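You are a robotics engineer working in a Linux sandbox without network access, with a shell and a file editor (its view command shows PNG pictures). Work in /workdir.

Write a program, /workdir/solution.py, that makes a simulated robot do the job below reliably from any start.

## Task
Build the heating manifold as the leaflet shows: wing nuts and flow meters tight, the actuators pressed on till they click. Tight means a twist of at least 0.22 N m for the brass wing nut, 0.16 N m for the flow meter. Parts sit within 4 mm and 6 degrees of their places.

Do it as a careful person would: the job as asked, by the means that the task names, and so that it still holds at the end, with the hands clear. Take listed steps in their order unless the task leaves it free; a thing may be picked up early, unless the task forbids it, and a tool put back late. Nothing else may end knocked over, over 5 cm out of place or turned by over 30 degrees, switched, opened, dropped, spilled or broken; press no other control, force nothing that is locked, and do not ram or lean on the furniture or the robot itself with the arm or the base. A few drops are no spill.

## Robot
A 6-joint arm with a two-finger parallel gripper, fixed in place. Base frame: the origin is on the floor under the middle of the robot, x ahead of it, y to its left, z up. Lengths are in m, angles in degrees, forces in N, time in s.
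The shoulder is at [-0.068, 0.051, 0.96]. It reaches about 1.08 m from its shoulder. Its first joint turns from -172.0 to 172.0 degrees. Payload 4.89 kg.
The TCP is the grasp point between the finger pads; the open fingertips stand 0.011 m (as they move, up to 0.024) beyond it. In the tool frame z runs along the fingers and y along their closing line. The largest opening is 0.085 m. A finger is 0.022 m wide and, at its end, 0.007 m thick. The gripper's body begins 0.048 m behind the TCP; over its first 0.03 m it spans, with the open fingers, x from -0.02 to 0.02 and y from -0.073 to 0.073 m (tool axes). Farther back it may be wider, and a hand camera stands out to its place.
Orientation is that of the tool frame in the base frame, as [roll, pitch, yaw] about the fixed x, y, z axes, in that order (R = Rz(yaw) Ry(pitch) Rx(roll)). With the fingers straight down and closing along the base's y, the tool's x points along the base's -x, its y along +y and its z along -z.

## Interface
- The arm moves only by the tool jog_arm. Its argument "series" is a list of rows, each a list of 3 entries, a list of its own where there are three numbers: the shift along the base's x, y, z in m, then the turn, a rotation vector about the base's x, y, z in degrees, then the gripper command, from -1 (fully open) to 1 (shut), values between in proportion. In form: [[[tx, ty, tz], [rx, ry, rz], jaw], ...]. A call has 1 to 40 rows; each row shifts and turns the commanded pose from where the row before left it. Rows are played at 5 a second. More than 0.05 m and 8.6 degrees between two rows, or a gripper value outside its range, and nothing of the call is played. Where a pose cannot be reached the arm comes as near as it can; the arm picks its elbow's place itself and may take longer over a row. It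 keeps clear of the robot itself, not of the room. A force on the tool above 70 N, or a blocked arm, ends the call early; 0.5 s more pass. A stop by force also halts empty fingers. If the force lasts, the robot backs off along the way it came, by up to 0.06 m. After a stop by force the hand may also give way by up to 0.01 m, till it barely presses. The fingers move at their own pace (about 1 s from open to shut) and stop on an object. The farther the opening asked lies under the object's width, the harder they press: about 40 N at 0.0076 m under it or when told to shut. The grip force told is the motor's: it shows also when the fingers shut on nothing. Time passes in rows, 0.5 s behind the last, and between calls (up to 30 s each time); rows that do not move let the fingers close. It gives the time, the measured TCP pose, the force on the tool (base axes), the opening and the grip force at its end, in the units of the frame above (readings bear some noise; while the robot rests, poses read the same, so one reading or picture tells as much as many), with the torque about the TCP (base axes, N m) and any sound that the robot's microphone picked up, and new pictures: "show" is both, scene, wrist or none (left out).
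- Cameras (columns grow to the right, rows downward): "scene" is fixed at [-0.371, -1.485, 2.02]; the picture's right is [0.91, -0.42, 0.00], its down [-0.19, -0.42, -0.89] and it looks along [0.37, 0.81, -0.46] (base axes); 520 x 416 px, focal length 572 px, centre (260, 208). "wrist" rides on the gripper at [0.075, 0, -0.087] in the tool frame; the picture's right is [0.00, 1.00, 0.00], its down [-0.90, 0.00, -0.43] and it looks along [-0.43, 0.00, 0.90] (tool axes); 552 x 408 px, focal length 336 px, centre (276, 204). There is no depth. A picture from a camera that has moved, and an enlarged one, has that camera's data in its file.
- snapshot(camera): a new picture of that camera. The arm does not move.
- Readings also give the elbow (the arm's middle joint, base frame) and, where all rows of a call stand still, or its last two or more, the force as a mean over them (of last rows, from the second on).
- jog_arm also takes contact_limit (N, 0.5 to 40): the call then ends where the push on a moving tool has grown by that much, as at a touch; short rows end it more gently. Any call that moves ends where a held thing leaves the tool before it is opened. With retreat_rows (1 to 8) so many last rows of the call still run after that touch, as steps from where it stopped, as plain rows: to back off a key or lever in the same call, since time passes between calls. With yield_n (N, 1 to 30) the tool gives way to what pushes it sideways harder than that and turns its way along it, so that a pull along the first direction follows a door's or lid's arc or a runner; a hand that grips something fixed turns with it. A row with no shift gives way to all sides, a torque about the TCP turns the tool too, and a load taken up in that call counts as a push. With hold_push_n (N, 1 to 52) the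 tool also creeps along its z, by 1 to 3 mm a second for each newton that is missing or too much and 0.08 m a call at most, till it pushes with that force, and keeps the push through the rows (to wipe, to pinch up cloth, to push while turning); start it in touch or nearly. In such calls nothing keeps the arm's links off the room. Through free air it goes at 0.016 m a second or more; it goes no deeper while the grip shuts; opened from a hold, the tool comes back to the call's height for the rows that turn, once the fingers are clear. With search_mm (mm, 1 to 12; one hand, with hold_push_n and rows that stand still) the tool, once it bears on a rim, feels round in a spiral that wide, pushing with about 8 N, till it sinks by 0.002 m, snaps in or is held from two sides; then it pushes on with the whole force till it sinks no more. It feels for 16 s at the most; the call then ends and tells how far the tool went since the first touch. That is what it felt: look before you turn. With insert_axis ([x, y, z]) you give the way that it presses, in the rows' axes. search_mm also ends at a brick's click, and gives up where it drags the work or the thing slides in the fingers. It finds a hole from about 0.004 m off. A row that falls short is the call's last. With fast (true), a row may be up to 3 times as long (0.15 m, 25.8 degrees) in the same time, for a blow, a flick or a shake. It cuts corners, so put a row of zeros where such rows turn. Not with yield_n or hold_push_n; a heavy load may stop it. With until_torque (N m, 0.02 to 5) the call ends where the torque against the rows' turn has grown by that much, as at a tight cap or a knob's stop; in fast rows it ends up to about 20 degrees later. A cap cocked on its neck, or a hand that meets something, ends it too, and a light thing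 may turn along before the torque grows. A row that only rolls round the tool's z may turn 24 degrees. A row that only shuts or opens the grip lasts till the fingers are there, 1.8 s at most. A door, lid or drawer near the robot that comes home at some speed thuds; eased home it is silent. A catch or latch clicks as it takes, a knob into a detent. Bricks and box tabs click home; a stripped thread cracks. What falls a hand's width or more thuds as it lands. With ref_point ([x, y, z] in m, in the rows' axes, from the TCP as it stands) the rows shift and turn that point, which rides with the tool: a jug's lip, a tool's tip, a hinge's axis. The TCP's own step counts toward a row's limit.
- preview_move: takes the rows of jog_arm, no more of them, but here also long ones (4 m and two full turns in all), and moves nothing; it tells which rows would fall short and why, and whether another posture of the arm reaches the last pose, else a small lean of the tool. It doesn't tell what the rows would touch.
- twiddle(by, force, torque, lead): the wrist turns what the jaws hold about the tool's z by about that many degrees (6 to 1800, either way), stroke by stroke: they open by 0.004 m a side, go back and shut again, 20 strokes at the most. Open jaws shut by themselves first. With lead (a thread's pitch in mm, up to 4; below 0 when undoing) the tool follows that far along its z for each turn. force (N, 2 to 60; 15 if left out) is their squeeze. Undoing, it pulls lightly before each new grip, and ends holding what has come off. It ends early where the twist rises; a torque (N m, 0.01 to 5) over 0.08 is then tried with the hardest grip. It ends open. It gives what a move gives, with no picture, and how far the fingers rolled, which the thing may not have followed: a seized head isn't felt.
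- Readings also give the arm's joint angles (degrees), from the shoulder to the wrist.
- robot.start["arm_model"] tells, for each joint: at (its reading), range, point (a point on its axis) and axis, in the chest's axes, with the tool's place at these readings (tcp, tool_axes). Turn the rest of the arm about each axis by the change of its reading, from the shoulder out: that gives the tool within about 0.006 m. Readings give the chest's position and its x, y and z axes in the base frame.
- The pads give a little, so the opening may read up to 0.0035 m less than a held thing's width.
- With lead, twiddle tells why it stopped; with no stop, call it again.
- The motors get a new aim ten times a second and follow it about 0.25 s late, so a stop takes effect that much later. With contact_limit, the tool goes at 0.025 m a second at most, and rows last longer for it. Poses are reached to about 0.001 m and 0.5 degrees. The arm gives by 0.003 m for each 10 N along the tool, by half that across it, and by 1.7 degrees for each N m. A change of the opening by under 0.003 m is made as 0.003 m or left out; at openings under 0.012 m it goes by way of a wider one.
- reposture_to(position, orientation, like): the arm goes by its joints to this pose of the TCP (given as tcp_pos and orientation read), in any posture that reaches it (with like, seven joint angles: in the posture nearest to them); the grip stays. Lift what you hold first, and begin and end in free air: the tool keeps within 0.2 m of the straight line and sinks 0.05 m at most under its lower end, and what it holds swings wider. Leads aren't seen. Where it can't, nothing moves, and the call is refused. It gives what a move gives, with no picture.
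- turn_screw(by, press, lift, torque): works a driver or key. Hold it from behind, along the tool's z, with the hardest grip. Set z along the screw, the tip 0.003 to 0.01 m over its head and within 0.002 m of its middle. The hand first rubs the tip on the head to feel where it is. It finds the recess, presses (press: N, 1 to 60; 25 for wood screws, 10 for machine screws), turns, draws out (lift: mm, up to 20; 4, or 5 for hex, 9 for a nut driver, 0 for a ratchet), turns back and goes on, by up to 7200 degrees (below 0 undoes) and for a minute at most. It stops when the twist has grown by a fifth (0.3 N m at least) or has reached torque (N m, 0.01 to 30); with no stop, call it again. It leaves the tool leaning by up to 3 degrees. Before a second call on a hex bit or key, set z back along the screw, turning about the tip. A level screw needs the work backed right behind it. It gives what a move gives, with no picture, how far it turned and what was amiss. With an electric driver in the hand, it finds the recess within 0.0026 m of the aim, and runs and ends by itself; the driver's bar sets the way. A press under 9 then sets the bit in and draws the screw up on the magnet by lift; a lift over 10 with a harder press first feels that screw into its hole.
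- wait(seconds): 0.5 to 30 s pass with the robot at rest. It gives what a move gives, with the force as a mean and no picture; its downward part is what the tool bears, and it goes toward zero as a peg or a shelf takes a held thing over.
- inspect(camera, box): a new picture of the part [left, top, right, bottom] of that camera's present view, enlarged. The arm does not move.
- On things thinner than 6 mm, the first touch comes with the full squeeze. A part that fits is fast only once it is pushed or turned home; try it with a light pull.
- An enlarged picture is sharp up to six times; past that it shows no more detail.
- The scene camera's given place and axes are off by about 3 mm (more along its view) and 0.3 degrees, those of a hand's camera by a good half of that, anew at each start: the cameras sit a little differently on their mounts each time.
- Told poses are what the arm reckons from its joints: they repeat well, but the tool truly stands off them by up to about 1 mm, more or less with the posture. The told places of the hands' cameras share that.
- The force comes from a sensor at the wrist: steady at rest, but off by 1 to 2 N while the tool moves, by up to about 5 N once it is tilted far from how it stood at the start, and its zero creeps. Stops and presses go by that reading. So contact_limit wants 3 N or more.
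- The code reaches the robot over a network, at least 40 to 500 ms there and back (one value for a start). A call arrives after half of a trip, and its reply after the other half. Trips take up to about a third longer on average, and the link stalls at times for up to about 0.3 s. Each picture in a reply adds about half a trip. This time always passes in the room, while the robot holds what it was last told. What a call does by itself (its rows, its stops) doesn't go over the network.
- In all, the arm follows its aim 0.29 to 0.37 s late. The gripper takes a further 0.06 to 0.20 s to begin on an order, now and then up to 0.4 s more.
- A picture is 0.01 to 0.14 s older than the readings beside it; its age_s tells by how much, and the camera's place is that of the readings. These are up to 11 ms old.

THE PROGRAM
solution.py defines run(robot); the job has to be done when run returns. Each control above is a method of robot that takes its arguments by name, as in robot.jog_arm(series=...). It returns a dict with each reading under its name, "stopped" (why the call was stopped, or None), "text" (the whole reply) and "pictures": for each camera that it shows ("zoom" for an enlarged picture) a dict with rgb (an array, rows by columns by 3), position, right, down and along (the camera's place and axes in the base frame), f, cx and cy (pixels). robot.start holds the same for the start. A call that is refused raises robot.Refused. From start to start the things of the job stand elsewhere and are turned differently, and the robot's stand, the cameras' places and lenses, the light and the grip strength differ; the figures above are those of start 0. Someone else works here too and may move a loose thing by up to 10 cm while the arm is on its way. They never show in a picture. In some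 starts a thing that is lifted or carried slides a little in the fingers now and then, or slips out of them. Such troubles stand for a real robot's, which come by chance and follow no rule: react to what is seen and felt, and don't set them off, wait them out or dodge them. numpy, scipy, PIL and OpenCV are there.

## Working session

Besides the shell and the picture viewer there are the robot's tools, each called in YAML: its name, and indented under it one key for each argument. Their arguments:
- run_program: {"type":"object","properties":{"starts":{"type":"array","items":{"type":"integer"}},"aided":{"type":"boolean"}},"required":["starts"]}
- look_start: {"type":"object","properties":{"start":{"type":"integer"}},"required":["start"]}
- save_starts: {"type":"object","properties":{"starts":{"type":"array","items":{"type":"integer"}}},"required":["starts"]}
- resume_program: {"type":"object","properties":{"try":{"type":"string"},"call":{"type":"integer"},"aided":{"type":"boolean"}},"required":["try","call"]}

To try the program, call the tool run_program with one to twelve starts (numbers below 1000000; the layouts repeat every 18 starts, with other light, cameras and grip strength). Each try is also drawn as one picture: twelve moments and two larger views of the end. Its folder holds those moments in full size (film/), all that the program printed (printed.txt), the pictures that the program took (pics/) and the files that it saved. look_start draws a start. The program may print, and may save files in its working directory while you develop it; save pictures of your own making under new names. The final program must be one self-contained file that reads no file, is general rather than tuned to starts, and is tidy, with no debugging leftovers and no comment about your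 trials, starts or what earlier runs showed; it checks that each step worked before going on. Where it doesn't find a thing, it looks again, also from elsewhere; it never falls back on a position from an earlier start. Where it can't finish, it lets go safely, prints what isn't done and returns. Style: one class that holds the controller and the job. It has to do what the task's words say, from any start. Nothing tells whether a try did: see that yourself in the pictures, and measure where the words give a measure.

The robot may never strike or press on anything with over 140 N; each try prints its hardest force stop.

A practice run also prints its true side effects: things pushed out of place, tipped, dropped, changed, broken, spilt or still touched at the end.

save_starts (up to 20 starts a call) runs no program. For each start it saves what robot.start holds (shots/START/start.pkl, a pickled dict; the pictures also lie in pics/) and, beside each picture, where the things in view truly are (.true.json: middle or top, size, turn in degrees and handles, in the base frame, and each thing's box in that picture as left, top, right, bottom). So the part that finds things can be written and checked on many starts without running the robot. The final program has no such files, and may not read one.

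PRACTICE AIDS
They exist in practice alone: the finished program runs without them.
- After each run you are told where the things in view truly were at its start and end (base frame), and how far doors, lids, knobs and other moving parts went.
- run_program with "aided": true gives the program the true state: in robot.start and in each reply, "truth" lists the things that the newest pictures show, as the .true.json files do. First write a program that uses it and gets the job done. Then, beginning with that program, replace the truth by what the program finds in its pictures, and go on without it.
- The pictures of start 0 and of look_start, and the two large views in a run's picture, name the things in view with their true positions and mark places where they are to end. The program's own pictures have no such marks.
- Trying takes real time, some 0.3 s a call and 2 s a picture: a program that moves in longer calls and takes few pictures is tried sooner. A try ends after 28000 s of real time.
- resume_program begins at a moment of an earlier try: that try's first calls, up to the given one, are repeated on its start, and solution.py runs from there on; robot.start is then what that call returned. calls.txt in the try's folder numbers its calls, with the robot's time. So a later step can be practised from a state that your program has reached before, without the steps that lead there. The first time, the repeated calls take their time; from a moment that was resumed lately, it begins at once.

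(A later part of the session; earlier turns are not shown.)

run_program:
  starts: [0,2,8,9,14,5]

```text
start 0: the program ran to its end; ended at 97 s after 48 calls; force stops 0; side effects: none; picture: runs/009_start0/film.png
truly, at the start (base frame, m): manifold frame middle [0.552, 0.66, 0.785], turned -51.0 degrees; flow bar middle [0.401, 0.459, 0.78], turned -46.0 degrees; return bar middle [0.457, 0.514, 0.78], turned -46.0 degrees; bar clamp middle [0.593, 0.342, 0.75], turned 133.0 degrees; bar clamp middle [0.644, 0.246, 0.75], turned -145.0 degrees; lock ring middle [0.424, 0.863, 0.747], turned 125.0 degrees; lock ring middle [0.215, 0.605, 0.747], turned 64.0 degrees; lock ring middle [0.256, 0.643, 0.747], turned -46.0 degrees; brass wing nut middle [0.712, 0.296, 0.748], turned 146.0 degrees; flow meter middle [0.284, 0.737, 0.752], turned -113.0 degrees; valve actuator middle [0.703, 0.443, 0.761], turned -110.0 degrees; flow meter middle [0.188, 0.711, 0.752], turned 168.0 degrees; valve actuator middle [0.77, 0.334, 0.761], turned 71.0 degrees; valve actuator middle [0.861, 0.29, 0.761], turned 128.0 degrees; valve actuator middle [0.886, 0.453, 0.761], turned 37.0 degrees; timber rest middle [0.44, 0.474, 0.75], turned -46.0 degrees
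truly, at the end (base frame, m): manifold frame middle [0.552, 0.66, 0.785], turned -51.0 degrees; flow bar middle [0.401, 0.459, 0.78], turned -46.0 degrees; return bar middle [0.457, 0.514, 0.78], turned -46.0 degrees; bar clamp middle [0.593, 0.342, 0.75], turned 133.0 degrees; bar clamp middle [0.644, 0.246, 0.75], turned -145.0 degrees; lock ring middle [0.215, 0.605, 0.747], turned 64.0 degrees; lock ring middle [0.256, 0.643, 0.747], turned -46.0 degrees; brass wing nut middle [0.712, 0.296, 0.748], turned 146.0 degrees; valve actuator middle [0.703, 0.443, 0.761], turned -110.0 degrees; valve actuator middle [0.77, 0.334, 0.761], turned 71.0 degrees; valve actuator middle [0.861, 0.29, 0.761], turned 128.0 degrees; valve actuator middle [0.886, 0.453, 0.761], turned 37.0 degrees; manifold leaflet middle [0.755, 0.813, 0.873], turned -52.0 degrees; meter holder middle [0.318, 0.87, 0.747], turned -45.0 degrees; timber rest middle [0.44, 0.474, 0.75], turned -46.0 degrees
bench [104.  81.  58.] mount [ 0.69 -0.09 -3.71] [-0.09 -0.04  0.06] frame [551.47 659.7  740.23] -51.09494084169293 t 70.9 49.63172435760498
state at call 30
31 still t 72.5 [500.6 722.5 977.6] [179.8, 0.2, 128.6] F [0.2, -0.3, 0.1] T [0.04, 0.04, 0.0] op 0.0852 0.1  
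32 still t 73.9 [500.6 722.5 977.5] [179.8, 0.2, 128.6] F [0.2, -0.3, 0.3] T [0.04, 0.03, 0.01] op 0.0852 0.1  
33 still t 75.2 [500.6 722.5 977.5] [179.8, 0.2, 128.6] F [0.2, -0.7, 0.1] T [0.09, 0.02, 0.0] op 0.0852 0.0  
34 x+.4 t 76.7 [500.6 722.5 977.6] [179.8, 0.2, 128.6] F [0.3, -0.2, -0.1] T [0.02, 0.05, 0.0] op 0.0852 0.0  
35 x+.4 t 78.2 [501.3 722.1 977.4] [179.8, 0.2, 128.6] F [0.2, -0.3, 0.1] T [0.03, 0.02, 0.01] op 0.0852 0.1  
36 x+.4 t 79.8 [501.3 722.1 977.4] [179.8, 0.2, 128.6] F [-0.1, -0.5, 0.2] T [0.06, -0.01, 0.0] op 0.0852 0.1  
37 x+.4 t 81.2 [501.8 723.2 977.4] [179.8, 0.2, 128.6] F [0.1, -0.2, 0.1] T [0.02, 0.03, 0.02] op 0.0852 0.1  
38 z+.2 t 82.8 [501.8 723.2 977.4] [179.8, 0.2, 128.6] F [-0.2, 0.2, 0.3] T [-0.03, -0.02, 0.01] op 0.0852 0.1  
39 z+.2 t 84.3 [501.8 723.2 977.4] [179.8, 0.2, 128.6] F [0.0, -0.1, 0.1] T [0.0, 0.0, 0.01] op 0.0852 0.3  
40 z+.2 t 85.8 [501.8 723.2 977.4] [179.8, 0.2, 128.6] F [-0.3, -0.1, 0.1] T [0.0, -0.05, 0.0] op 0.0852 0.0  
41 z+.2 t 87.2 [501.7 722.9 978.3] [179.8, 0.2, 128.6] F [-0.1, 0.0, -0.1] T [-0.02, -0.01, 0.0] op 0.0852 0.0  
42 rx+.2 t 88.8 [501.7 723.  978.3] [179.8, 0.2, 128.6] F [0.1, -0.1, 0.1] T [0.01, 0.03, 0.0] op 0.0852 0.0  
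43 rx+.2 t 90.3 [501.7 723.  978.3] [179.8, 0.2, 128.6] F [0.1, -0.2, -0.1] T [0.03, 0.01, -0.01] op 0.0852 0.0  
44 rx+.2 t 91.8 [501.7 722.8 978.4] [179.4, 0.0, 128.6] F [0.0, -0.4, 0.0] T [0.05, 0.01, 0.01] op 0.0852 0.0  
45 rx+.2 t 93.2 [501.7 722.8 978.3] [179.4, 0.0, 128.6] F [-0.3, -0.6, -0.4] T [0.08, -0.04, 0.0] op 0.0852 0.1  
46 x+30 t 94.3 [532.  722.5 978.3] [179.5, -0.5, 128.6] F [-0.4, -0.2, -0.6] T [0.02, -0.06, 0.0] op 0.0852 0.1  
47 still t 95.5 [531.9 722.6 978.2] [179.5, -0.4, 128.6] F [-0.5, -0.1, -0.5] T [0.02, -0.06, 0.0] op 0.0852 0.1  
48 still t 96.6 [531.9 722.5 978.2] [179.5, -0.4, 128.6] F [-0.2, -0.2, -0.5] T [0.02, -0.02, 0.01] op 0.0852 0.0

start 2: the program ran to its end; ended at 64 s after 30 calls; force stops 0; side effects: none; picture: runs/009_start2/film.png
truly, at the start (base frame, m): manifold frame middle [0.565, 0.611, 0.785], turned -45.0 degrees; flow bar middle [0.386, 0.478, 0.78], turned -48.0 degrees; return bar middle [0.443, 0.53, 0.78], turned -48.0 degrees; bar clamp middle [0.908, 0.532, 0.75], turned 19.0 degrees; bar clamp middle [0.703, 0.301, 0.75], turned -46.0 degrees; lock ring middle [0.128, 0.723, 0.747], turned 84.0 degrees; lock ring middle [0.11, 0.792, 0.747], turned -76.0 degrees; lock ring middle [0.627, 0.733, 0.747], turned -112.0 degrees; lock ring middle [0.193, 0.765, 0.747], turned -122.0 degrees; brass wing nut middle [0.608, 0.29, 0.748], turned -62.0 degrees; brass wing nut middle [0.537, 0.304, 0.748], turned 2.0 degrees; flow meter middle [0.255, 0.715, 0.752], turned -177.0 degrees; valve actuator middle [0.791, 0.254, 0.761], turned 35.0 degrees; flow meter middle [0.515, 0.843, 0.752], turned -30.0 degrees; valve actuator middle [0.685, 0.191, 0.761], turned -56.0 degrees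; flow meter middle [0.169, 0.906, 0.752], turned 31.0 degrees
truly, at the end (base frame, m): manifold frame middle [0.565, 0.611, 0.785], turned -45.0 degrees; flow bar middle [0.386, 0.478, 0.78], turned -48.0 degrees; return bar middle [0.443, 0.53, 0.78], turned -48.0 degrees; bar clamp middle [0.908, 0.532, 0.75], turned 19.0 degrees; bar clamp middle [0.703, 0.301, 0.75], turned -46.0 degrees; lock ring middle [0.128, 0.723, 0.747], turned 84.0 degrees; lock ring middle [0.11, 0.792, 0.747], turned -76.0 degrees; lock ring middle [0.627, 0.733, 0.747], turned -112.0 degrees; lock ring middle [0.193, 0.765, 0.747], turned -122.0 degrees; brass wing nut middle [0.608, 0.29, 0.748], turned -62.0 degrees; brass wing nut middle [0.537, 0.304, 0.748], turned 2.0 degrees; flow meter middle [0.255, 0.715, 0.752], turned -177.0 degrees; valve actuator middle [0.791, 0.254, 0.761], turned 35.0 degrees; flow meter middle [0.515, 0.843, 0.752], turned -30.0 degrees; valve actuator middle [0.685, 0.191, 0.761], turned -56.0 degrees; flow meter middle [0.169, 0.906, 0.752], turned 31.0 degrees
bench [121.  95.  71.] mount [ 0.3  -1.15  0.63] [-0.15  0.11  0.03] frame [564.84 610.43 740.23] -45.17266428491812 t 63.7 47.07582449913025
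state at call 30

start 8: the program ran to its end; ended at 72 s after 30 calls; force stops 0; side effects: none; picture: runs/009_start8/film.png
truly, at the start (base frame, m): manifold frame middle [0.576, 0.576, 0.785], turned -45.0 degrees; flow bar middle [0.434, 0.408, 0.78], turned -47.0 degrees; return bar middle [0.491, 0.461, 0.78], turned -47.0 degrees; bar clamp middle [0.62, 0.174, 0.75], turned -137.0 degrees; bar clamp middle [0.753, 0.19, 0.75], turned 152.0 degrees; lock ring middle [0.268, 0.602, 0.747], turned 150.0 degrees; lock ring middle [0.294, 0.731, 0.747], turned 84.0 degrees; lock ring middle [0.313, 0.665, 0.747], turned -159.0 degrees; lock ring middle [0.275, 0.806, 0.747], turned -128.0 degrees; brass wing nut middle [0.649, 0.264, 0.748], turned 88.0 degrees; brass wing nut middle [0.745, 0.293, 0.748], turned 101.0 degrees; flow meter middle [0.362, 0.691, 0.752], turned -52.0 degrees; valve actuator middle [0.777, 0.371, 0.761], turned 66.0 degrees; flow meter middle [0.365, 0.746, 0.751], turned -145.0 degrees; valve actuator middle [0.893, 0.433, 0.761], turned 73.0 degrees; flow meter middle [0.197, 0.878, 0.752], turned 79.0 degrees
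truly, at the end (base frame, m): manifold frame middle [0.576, 0.576, 0.785], turned -45.0 degrees; flow bar middle [0.434, 0.408, 0.78], turned -47.0 degrees; return bar middle [0.491, 0.461, 0.78], turned -47.0 degrees; bar clamp middle [0.62, 0.174, 0.75], turned -137.0 degrees; bar clamp middle [0.753, 0.19, 0.75], turned 152.0 degrees; lock ring middle [0.268, 0.602, 0.747], turned 150.0 degrees; lock ring middle [0.294, 0.731, 0.747], turned 84.0 degrees; lock ring middle [0.313, 0.665, 0.747], turned -159.0 degrees; lock ring middle [0.275, 0.806, 0.747], turned -128.0 degrees; brass wing nut middle [0.649, 0.264, 0.748], turned 88.0 degrees; brass wing nut middle [0.745, 0.293, 0.748], turned 101.0 degrees; flow meter middle [0.362, 0.691, 0.752], turned -52.0 degrees; valve actuator middle [0.777, 0.371, 0.761], turned 66.0 degrees; flow meter middle [0.365, 0.746, 0.751], turned -145.0 degrees; valve actuator middle [0.893, 0.433, 0.761], turned 73.0 degrees; flow meter middle [0.197, 0.878, 0.752], turned 79.0 degrees
bench [97. 80. 61.] mount [-1.52 -1.3   0.03] [0.07 0.09 0.03] frame [576.76 576.27 740.33] -45.019679624122816 t 72.0 52.42651081085205
state at call 30

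start 9: the program ran to its end; ended at 79 s after 34 calls; force stops 0; side effects: none; picture: runs/009_start9/film.png
truly, at the start (base frame, m): manifold frame middle [0.521, 0.588, 0.785], turned -49.0 degrees; flow bar middle [0.353, 0.433, 0.78], turned -45.0 degrees; return bar middle [0.408, 0.489, 0.78], turned -45.0 degrees; bar clamp middle [0.702, 0.295, 0.75], turned 1.0 degrees; bar clamp middle [0.534, 0.261, 0.75], turned -74.0 degrees; lock ring middle [0.197, 0.608, 0.747], turned 59.0 degrees; lock ring middle [0.129, 0.618, 0.747], turned 40.0 degrees; lock ring middle [0.093, 0.706, 0.747], turned -154.0 degrees; lock ring middle [0.394, 0.831, 0.747], turned -46.0 degrees; brass wing nut middle [0.759, 0.203, 0.748], turned 0.0 degrees; brass wing nut middle [0.877, 0.532, 0.748], turned -157.0 degrees; valve actuator middle [0.698, 0.093, 0.761], turned -129.0 degrees; flow meter middle [0.295, 0.679, 0.752], turned -163.0 degrees; valve actuator middle [0.764, 0.576, 0.761], turned 111.0 degrees; flow meter middle [0.19, 0.714, 0.752], turned 22.0 degrees; valve actuator middle [0.616, 0.357, 0.761], turned 133.0 degrees
truly, at the end (base frame, m): manifold frame middle [0.521, 0.588, 0.785], turned -49.0 degrees; flow bar middle [0.353, 0.433, 0.78], turned -45.0 degrees; return bar middle [0.408, 0.489, 0.78], turned -45.0 degrees; bar clamp middle [0.702, 0.295, 0.75], turned 1.0 degrees; bar clamp middle [0.534, 0.261, 0.75], turned -74.0 degrees; lock ring middle [0.197, 0.608, 0.747], turned 59.0 degrees; lock ring middle [0.129, 0.618, 0.747], turned 40.0 degrees; lock ring middle [0.093, 0.706, 0.747], turned -154.0 degrees; lock ring middle [0.394, 0.831, 0.747], turned -46.0 degrees; brass wing nut middle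 [0.877, 0.532, 0.748], turned -157.0 degrees; flow meter middle [0.295, 0.679, 0.752], turned -163.0 degrees; valve actuator middle [0.764, 0.576, 0.761], turned 111.0 degrees; flow meter middle [0.19, 0.714, 0.752], turned 22.0 degrees; valve actuator middle [0.616, 0.357, 0.761], turned 133.0 degrees; flow meter middle [0.294, 0.773, 0.754], turned -113.0 degrees; valve actuator middle [0.723, 0.49, 0.761], turned -132.0 degrees
bench [108.   83.5  61. ] mount [-1.37 -1.65 -1.95] [-0.05  0.01  0.12] frame [520.48 589.17 740.1 ] -48.93067525703899 t 78.6 57.21147441864014
state at call 34

start 14: the program crashed; ended at 47 s after 16 calls; force stops 0; side effects: none; picture: runs/009_start14/film.png
truly, at the start (base frame, m): manifold frame middle [0.612, 0.476, 0.785], turned 135.0 degrees; flow bar middle [0.443, 0.343, 0.78], turned -48.0 degrees; return bar middle [0.5, 0.396, 0.78], turned -48.0 degrees; bar clamp middle [0.715, 0.204, 0.75], turned 48.0 degrees; bar clamp middle [0.693, 0.083, 0.75], turned -147.0 degrees; brass wing nut middle [0.798, 0.216, 0.748], turned -139.0 degrees; brass wing nut middle [0.908, 0.216, 0.748], turned -81.0 degrees; valve actuator middle [0.875, 0.386, 0.761], turned 132.0 degrees; valve actuator middle [0.811, 0.114, 0.761], turned 65.0 degrees; valve actuator middle [0.858, 0.275, 0.761], turned 67.0 degrees; valve actuator middle [0.955, 0.413, 0.761], turned -103.0 degrees
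truly, at the end (base frame, m): manifold frame middle [0.612, 0.476, 0.785], turned 135.0 degrees; flow bar middle [0.443, 0.343, 0.78], turned -48.0 degrees; return bar middle [0.5, 0.396, 0.78], turned -48.0 degrees; bar clamp middle [0.715, 0.204, 0.75], turned 48.0 degrees; bar clamp middle [0.693, 0.083, 0.75], turned -147.0 degrees; valve actuator middle [0.875, 0.386, 0.761], turned 132.0 degrees; valve actuator middle [0.811, 0.114, 0.761], turned 65.0 degrees; valve actuator middle [0.858, 0.275, 0.761], turned 67.0 degrees; valve actuator middle [0.955, 0.413, 0.761], turned -103.0 degrees
Traceback (most recent call last):
  File "solution.py", line 1045, in run
    views,close=b.survey()
                ~~~~~~~~^^
  File "solution.py", line 999, in survey
    self.find_frame()
    ~~~~~~~~~~~~~~~^^
  File "solution.py", line 966, in find_frame
    raise Trouble("the frame is nowhere to be seen")
<run_path>.Trouble: the frame is nowhere to be seen

start 5: the program ran to its end; ended at 75 s after 30 calls; force stops 0; side effects: none; picture: runs/009_start5/film.png
truly, at the start (base frame, m): manifold frame middle [0.632, -0.229, 0.785], turned -85.0 degrees; flow bar middle [0.406, -0.243, 0.78], turned -90.0 degrees; return bar middle [0.484, -0.243, 0.78], turned -90.0 degrees; bar clamp middle [0.46, -0.484, 0.75], turned -89.0 degrees; bar clamp middle [0.442, -0.551, 0.75], turned -71.0 degrees; lock ring middle [0.541, 0.136, 0.747], turned 144.0 degrees; lock ring middle [0.546, 0.059, 0.747], turned 131.0 degrees; lock ring middle [0.853, -0.079, 0.747], turned 33.0 degrees; lock ring middle [0.763, 0.039, 0.747], turned -98.0 degrees; brass wing nut middle [0.638, -0.673, 0.748], turned -160.0 degrees; brass wing nut middle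 [0.518, -0.665, 0.748], turned 116.0 degrees; flow meter middle [0.473, 0.068, 0.752], turned 151.0 degrees; valve actuator middle [0.7, -0.49, 0.761], turned -73.0 degrees; flow meter middle [0.556, -0.004, 0.752], turned 10.0 degrees; valve actuator middle [0.558, -0.749, 0.761], turned -65.0 degrees; flow meter middle [0.459, -0.019, 0.752], turned 10.0 degrees
truly, at the end (base frame, m): manifold frame middle [0.632, -0.229, 0.785], turned -85.0 degrees; flow bar middle [0.406, -0.243, 0.78], turned -90.0 degrees; return bar middle [0.484, -0.243, 0.78], turned -90.0 degrees; bar clamp middle [0.46, -0.484, 0.75], turned -89.0 degrees; bar clamp middle [0.442, -0.551, 0.75], turned -71.0 degrees; lock ring middle [0.541, 0.136, 0.747], turned 144.0 degrees; lock ring middle [0.546, 0.059, 0.747], turned 131.0 degrees; lock ring middle [0.853, -0.079, 0.747], turned 33.0 degrees; lock ring middle [0.763, 0.039, 0.747], turned -98.0 degrees; brass wing nut middle [0.638, -0.673, 0.748], turned -160.0 degrees; brass wing nut middle [0.518, -0.665, 0.748], turned 116.0 degrees; flow meter middle [0.473, 0.068, 0.752], turned 151.0 degrees; valve actuator middle [0.7, -0.49, 0.761], turned -73.0 degrees; flow meter middle [0.556, -0.004, 0.752], turned 10.0 degrees; valve actuator middle [0.558, -0.749, 0.761], turned -65.0 degrees; flow meter middle [0.459, -0.019, 0.752], turned 10.0 degrees
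bench [79. 66. 48.] mount [-2.37  0.3   1.44] [-0.11  0.22  0.19] frame [ 631.8  -228.52  740.42] -85.26284127150826 t 74.9 59.46624946594238
state at call 30
```

```bash
cd /workdir; ls -la . src runs | head -120; wc -l src/*.py
```

```text
.:
total 156
drwxr-xr-x  7 agent agent  4096 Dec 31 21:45 .
drwxr-xr-x 22 root  root   4096 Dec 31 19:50 ..
-rw-r--r--  1 agent agent  3660 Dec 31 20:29 base.py
-rw-r--r--  1 agent agent   746 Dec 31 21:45 body.py
-rw-r--r--  1 agent agent  1773 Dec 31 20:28 cams.pkl
-rw-r--r--  1 agent agent   283 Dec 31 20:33 cams1.pkl
-rw-r--r--  1 agent agent   832 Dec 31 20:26 col.py
-rw-r--r--  1 agent agent  2168 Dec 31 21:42 dev.py
-rw-r--r--  1 agent agent  2119 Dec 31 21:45 hooks.py
-rw-r--r--  1 agent agent  1552 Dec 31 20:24 meas.py
-rw-r--r--  1 agent agent   492 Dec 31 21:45 mk.py
-rw-r--r--  1 agent agent   807 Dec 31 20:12 mm.py
-rw-r--r--  1 agent agent   424 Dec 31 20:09 mont.py
drwxr-xr-x  2 agent agent  4096 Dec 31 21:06 pics
drwxr-xr-x 31 agent agent  4096 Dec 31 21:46 runs
-rw-r--r--  1 agent agent  1191 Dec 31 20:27 sf1.py
-rw-r--r--  1 agent agent  1955 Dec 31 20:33 sf2.py
-rw-r--r--  1 agent agent  2200 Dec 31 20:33 sf3.py
-rw-r--r--  1 agent agent  5673 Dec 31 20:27 shapefit.py
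drwxr-xr-x 20 agent agent  4096 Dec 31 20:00 shots
-rw-r--r--  1 agent agent 52623 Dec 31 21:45 solution.py
drwxr-xr-x  2 agent agent  4096 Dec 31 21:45 src
drwxr-xr-x  3 agent agent  4096 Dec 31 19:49 start0
-rw-r--r--  1 agent agent  2203 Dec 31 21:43 tdet.py
-rw-r--r--  1 agent agent  2335 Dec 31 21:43 tplan.py

runs:
total 124
drwxr-xr-x 31 agent agent 4096 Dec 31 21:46 .
drwxr-xr-x  7 agent agent 4096 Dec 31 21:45 ..
drwxr-xr-x  3 agent agent 4096 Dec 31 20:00 002_start1
drwxr-xr-x  4 agent agent 4096 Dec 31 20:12 003_start1
drwxr-xr-x  4 agent agent 4096 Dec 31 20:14 004_start1
drwxr-xr-x  4 agent agent 4096 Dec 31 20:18 005_start0
drwxr-xr-x  4 agent agent 4096 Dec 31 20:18 005_start1
drwxr-xr-x  4 agent agent 4096 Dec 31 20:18 005_start2
drwxr-xr-x  4 agent agent 4096 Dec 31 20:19 005_start3
drwxr-xr-x  4 agent agent 4096 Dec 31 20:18 005_start4
drwxr-xr-x  4 agent agent 4096 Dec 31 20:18 005_start5
drwxr-xr-x  4 agent agent 4096 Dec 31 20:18 005_start6
drwxr-xr-x  4 agent agent 4096 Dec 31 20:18 005_start7
drwxr-xr-x  4 agent agent 4096 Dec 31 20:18 005_start8
drwxr-xr-x  4 agent agent 4096 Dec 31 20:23 006_start10
drwxr-xr-x  4 agent agent 4096 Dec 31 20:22 006_start11
drwxr-xr-x  4 agent agent 4096 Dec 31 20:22 006_start12
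drwxr-xr-x  4 agent agent 4096 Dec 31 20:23 006_start13
drwxr-xr-x  4 agent agent 4096 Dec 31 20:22 006_start14
drwxr-xr-x  4 agent agent 4096 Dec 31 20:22 006_start15
drwxr-xr-x  4 agent agent 4096 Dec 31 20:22 006_start16
drwxr-xr-x  4 agent agent 4096 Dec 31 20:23 006_start17
drwxr-xr-x  4 agent agent 4096 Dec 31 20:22 006_start9
drwxr-xr-x  4 agent agent 4096 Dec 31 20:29 007_start1
drwxr-xr-x  4 agent agent 4096 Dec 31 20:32 008_start1
drwxr-xr-x  4 agent agent 4096 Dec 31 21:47 009_start0
drwxr-xr-x  4 agent agent 4096 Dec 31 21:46 009_start14
drwxr-xr-x  4 agent agent 4096 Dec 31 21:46 009_start2
drwxr-xr-x  4 agent agent 4096 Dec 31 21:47 009_start5
drwxr-xr-x  4 agent agent 4096 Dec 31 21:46 009_start8
drwxr-xr-x  4 agent agent 4096 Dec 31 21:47 009_start9

src:
total 76
drwxr-xr-x 2 agent agent 4096 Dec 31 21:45 .
drwxr-xr-x 7 agent agent 4096 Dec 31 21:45 ..
-rw-r--r-- 1 agent agent 4293 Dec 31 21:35 a_geometry.py
-rw-r--r-- 1 agent agent 5877 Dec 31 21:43 b_shapes.py
-rw-r--r-- 1 agent agent 7930 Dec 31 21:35 c_vision.py
-rw-r--r-- 1 agent agent 8973 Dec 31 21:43 d_search.py
-rw-r--r-- 1 agent agent 8442 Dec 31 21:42 e_arm.py
-rw-r--r-- 1 agent agent 5821 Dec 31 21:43 f_grips.py
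-rw-r--r-- 1 agent agent 8422 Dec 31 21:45 g_job.py
  123 src/a_geometry.py
  122 src/b_shapes.py
  152 src/c_vision.py
  158 src/d_search.py
  169 src/e_arm.py
  119 src/f_grips.py
  164 src/g_job.py
 1007 total
```

```bash
cd /workdir; cat src/a_geometry.py src/b_shapes.py
```

```text
"""Builds the heating manifold of the leaflet with one arm and its wrist camera.

Every part is a set of coloured convex solids. The same shapes are fitted to the
pictures and used to plan grips that keep the hand clear of everything else.
Poses are 4 x 4 matrices in metres; the shapes are written in millimetres.
"""
import functools
import itertools
from types import SimpleNamespace

import cv2
import numpy as np
from scipy.spatial import ConvexHull
from scipy.spatial.transform import Rotation

MM = 0.001
X, Y, Z = np.eye(3)
BENCH = 0.74


# ------------------------------------------------------------------- geometry

def unit(v):
    return v / np.linalg.norm(v, axis=-1, keepdims=True)


def spin(axis, degrees):
    return Rotation.from_rotvec(np.radians(degrees) * np.asarray(axis, float)).as_matrix()


def pose(position=(0, 0, 0), rotation=np.eye(3)):
    result = np.eye(4)
    result[:3, :3], result[:3, 3] = rotation, position
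    return result


def inverse(p):
    return pose(-p[:3, :3].T @ p[:3, 3], p[:3, :3].T)


def apply(p, points):
    return np.asarray(points) @ p[:3, :3].T + p[:3, 3]


def shifted(p, shift):
    return pose(p[:3, 3] + shift, p[:3, :3])


def turn_between(a, b):
    """The rotation vector, in degrees, that takes pose a to pose b."""
    return Rotation.from_matrix(b[:3, :3] @ a[:3, :3].T).as_rotvec(degrees=True)


def angle(a, b):
    return np.degrees(np.arccos(np.clip(unit(a) @ unit(b), -1, 1)))


def heading(v):
    return np.degrees(np.arctan2(v[1], v[0]))


def toward(degrees):
    return spin(Z, degrees) @ X


def flat(v):
    return np.asarray(v) * (1, 1, 0)


def ramp(x, low, high):
    return np.clip((x - low) / (high - low), 0, 1)


def solid(points, colour):
    """A convex solid with its face planes, and its edges with the normals beside each."""
    hull = ConvexHull(np.asarray(points, float) * MM)
    edges = []
    for i, neighbours in enumerate(hull.neighbors):
        for k, j in enumerate(neighbours):
            normals = hull.equations[[i, j], :3]
            if i < j and normals[0] @ normals[1] < 0.99999:
                edges.append([*hull.points[np.delete(hull.simplices[i], k)], *normals])
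    corners = hull.points[hull.vertices]
    centre = (corners.min(0) + corners.max(0)) / 2
    return SimpleNamespace(
        colour=colour, corners=corners, edges=np.array(edges), centre=centre,
        radius=np.linalg.norm(corners - centre, axis=1).max(),
        planes=np.unique(hull.equations.round(7) + 0.0, axis=0))


def box(xs, ys, zs, colour, bevel=0.0):
    corners = np.array(list(itertools.product(xs, ys, zs)), float)
    inward = np.sign(corners.mean(0) - corners) * bevel
    return solid(np.vstack([corners + inward * (1 - axis) for axis in np.eye(3)]), colour)


def lathe(profile, colour, sides=24, at=(0, 0, 0), axes=np.eye(3), phase=0.0):
    """A turned solid from its (radius, height) pairs."""
    turns = np.radians(phase + np.arange(sides) * 360 / sides)
    points = [(r * np.cos(t), r * np.sin(t), z) for r, z in profile for t in turns]
    return solid(np.array(points) @ axes.T + at, colour)


def rod(radius, bottom, top, colour, **how):
    return lathe([(radius, bottom), (radius, top)], colour, **how)


def first_hit(eye, rays, scene):
    """The depth at which each ray first meets the (solids, pose) pairs, and the colour there."""
    depth, colour = np.full(len(rays), np.inf), np.full(len(rays), "", dtype="U8")
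    for solids, where in scene:
        start, ways = (eye - where[:3, 3]) @ where[:3, :3], rays @ where[:3, :3]
        solids = [s for s in solids if s.colour != "glass"]
        offsets = np.array([s.centre for s in solids]) - start
        passing = (offsets @ ways.T) ** 2 > (np.sum(offsets ** 2, 1) - [s.radius ** 2 for s in solids])[:, None]
        for k in np.flatnonzero(passing.any(1)):
            near, planes = np.flatnonzero(passing[k]), solids[k].planes
            slope = planes[:, :3] @ ways[near].T + 1e-12
            reach = -(planes[:, :3] @ start + planes[:, 3])[:, None] / slope
            enter = np.where(slope < 0, reach, 0).max(0)
            hit = (enter < np.where(slope > 0, reach, np.inf).min(0)) & (enter < depth[near])
            depth[near[hit]], colour[near[hit]] = enter[hit], solids[k].colour
    return depth, colour


# --------------------------------------------------------------------- shapes

SIDES = (-1, 1)
ALONG_X = np.c_[Y, Z, X]
STUDS = (-135, 135)
PORTS = (-75, -25, 25, 75)


def frame_shape():
    solids = [box((-160, 160), (-85, 85), (0, 6.5), "steel"),
              box((-109.6, 109.6), (67.5, 82.7), (6.5, 6.8), "red"),
              box((-109.6, 109.6), (-82.7, -67.5), (6.5, 6.8), "blue")]
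    for x in STUDS:
        xs = (x - 10, x + 10)
        solids += [box(xs, (-73.7, 73.7), (6.5, 34), "dark", 0.3), rod(4, 52, 88.7, "light", sides=12, at=(x, 0, 0))]
        solids += [box(xs, ys, (34, 52), "dark", 1.2) for ys in ((-73.7, -64.2), (-26, 26), (64.2, 73.7))]
    return solids


def bar_shape(colour):
    lengthwise = {"at": (0, 0, 18), "axes": ALONG_X}
    solids = [box((-148, 148), (-18, 18), (0, 36), "steel", 1.5),
              box((-117.8, -98.5), (-11.65, 11.65), (36, 36.2), colour),
              box((-191.2, -178.7), (-22.5, 22.5), (44.5, 56.5), colour, 2.5),
              rod(15, -205, -161.7, "steel", sides=12, **lengthwise),
              rod(10.3, 161.7, 171, "brass", sides=6, **lengthwise)]
    solids += [rod(22, 148 * k, 161.7 * k, "brass", sides=8, **lengthwise) for k in SIDES]
    for x in PORTS:
        solids.append(rod(9, -16, 0, "steel", sides=8, at=(x, 0, 0)))
        if colour == "red":
            solids += [rod(11.6, 36, 44.75, "brass", sides=6, at=(x, 0, 0), phase=30),
                       rod(6.5, 44.75, 44.9, "bore", sides=12, at=(x, 0, 0))]
        else:
            solids.append(rod(11.1, 36, 43.4, "light", at=(x, 0, 0)))
    return solids


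def clamp_shape():
    return [box((-9.7, 9.7), (-70.6, 70.6), (10, 20), "black"), rod(5, 20, 20.1, "dark", sides=16),
            *(box((-9.7, 9.7), (65 * k, 70.6 * k), (0, 10), "black") for k in SIDES)]


def nut_shape():
    wing = [(7.2, 2.5), (12, 4.2), (19.3, 14), (18.6, 20.2), (17, 22), (14.3, 22.5), (10.5, 21.4), (6.5, 11.5)]
    return [rod(8.32, 0, 11.05, "brass"),
            *(solid([(k * r, j * 1.74, z) for r, z in wing for j in SIDES], "brass") for k in SIDES)]


def meter_shape():
    return [lathe([(4.94, 0), (5.94, 1), (5.94, 8.5)], "brass", 12),
            lathe([(12.4, 8.5), (12.9, 9), (12.9, 22.8), (12.4, 23.3)], "brass", 12),
            rod(7.5, 23.3, 64, "glass", sides=12), rod(4.9, 50.3, 53.9, "pink", sides=12)]


def actuator_shape():
    return [rod(19.07, 0, 8.8, "grey"), rod(9.65, 52.7, 56, "blue"),
            lathe([(18.8, 8.8), (21.45, 11.8), (21.45, 46), (18.3, 52), (17.4, 52.7)], "white")]


def holder_shape():
    return [box((-107.7, 107.7), (-22.6, 22.6), (0, 15), "wood"),
            *(rod(6.6, 15, 15.1, "dark", sides=12, at=(x, 0, 0)) for x in (-82.5, -27.5, 27.5, 82.5))]


def leaflet_shape():
    return [solid([(x, y + k, z) for x in (-210, 210) for y, z in ((0, 0), (135, 265)) for k in (0, 3)], "white"),
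            box((-210, 210), (3, 190), (0, 1), "paper")]


def carton_shape():
    return [box((-70, 70), (-50, 50), (0, 89), "card"), box((-70, 70), (-19.4, 19.4), (89, 89.2), "blue"),
            *(box((-70, 70), (50 * k, 50.2 * k), (27.5, 62.3), "blue") for k in SIDES)]


def resting(middle, tilt=0.0, axis=X):
    """How a thing rests: tilted about an axis, its point (0, 0, middle[0]) at the height middle[1]."""
    rotation = spin(axis, tilt)
    return pose((Z * middle[1] - rotation @ Z * middle[0]) * MM, rotation)


def kind(solids, key, rests, count=1, symmetry=360):
    """key: the colour that gives it away. symmetry: the turn about its z that changes nothing."""
    return SimpleNamespace(solids=solids, key=key, rests=rests, count=count, symmetry=symmetry,
                           corners=np.vstack([s.corners for s in solids]))


UPRIGHT = np.eye(4)
KINDS = {
    "frame": kind(frame_shape(), "blue", [UPRIGHT]),
    "flow bar": kind(bar_shape("red"), "red", [resting((0, 20))]),
    "return bar": kind(bar_shape("blue"), "blue", [resting((0, 20))]),
    "timber": kind([box((-126, 126), (-68, 68), (0, 20), "timber")], None, [UPRIGHT]),
    "leaflet": kind(leaflet_shape(), "white", [UPRIGHT]),
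    "carton": kind(carton_shape(), "blue", [UPRIGHT], symmetry=180),
    "holder": kind(holder_shape(), "wood", [UPRIGHT], symmetry=180),
    "actuator": kind(actuator_shape(), "white", [resting((28, 21.5), 90), UPRIGHT], 4, 0),
    "clamp": kind(clamp_shape(), "black", [UPRIGHT, resting((10, 9.7), 90, Y), resting((10, 10), 180, Y)], 2, 180),
    "ring": kind([rod(14.5, 0, 15, "red", sides=16)], "red", [UPRIGHT, resting((7.5, 14.3), 90)], 4, 0),
    "meter": kind(meter_shape(), "brass", [resting((16, 13.8), 98), UPRIGHT], 4, 0),
    "nut": kind(nut_shape(), "brass", [resting((11, 8.4), 90), UPRIGHT], 2, 180),
}


def tip_reach(opening):
    """How far the fingertips stand beyond the TCP."""
    return (11 + 57.1 * (np.sqrt(1 - (opening / MM / 114.2 - 0.103) ** 2) - 0.767)) * MM


@functools.lru_cache(maxsize=None)
def hand_shape(opening_mm):
    """The gripper, its camera and the last arm link, in the tool frame."""
    w, tip = opening_mm / 2, tip_reach(opening_mm * MM) / MM
    finger = [[(11, w, tip), (11, w + 7, tip), (11, w, tip - 38), (11, w + 7, tip - 38)],
              [(8, w + 7, tip - 5), (8, w + 13, tip - 7), (13, w + 7, tip - 38), (13, w + 15, tip - 36)],
              [(19, w + 3, tip - 41), (19, w + 12, tip - 40), (19, w + 14, tip - 46), (19, 20, -80), (19, 8, -76)],
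              [(14, w + 7, tip - 38), (14, w + 29, tip - 44), (14, w + 32, tip - 51),
               (14, 67, -66), (14, 66, -92), (14, 30, -92)]]
    solids = [solid([(i * x, k * y, z) for x, y, z in part for i in SIDES], "hand") for part in finger for k in SIDES]
    return solids + [box((-21, 21), (-42, 42), (-96, -56), "hand"), rod(40, -242, -94, "hand", sides=12),
                     box((-58, -30), (-17, 17), (-120, -78), "hand"), box((30, 96), (-17, 17), (-135, -79), "lens")]
```

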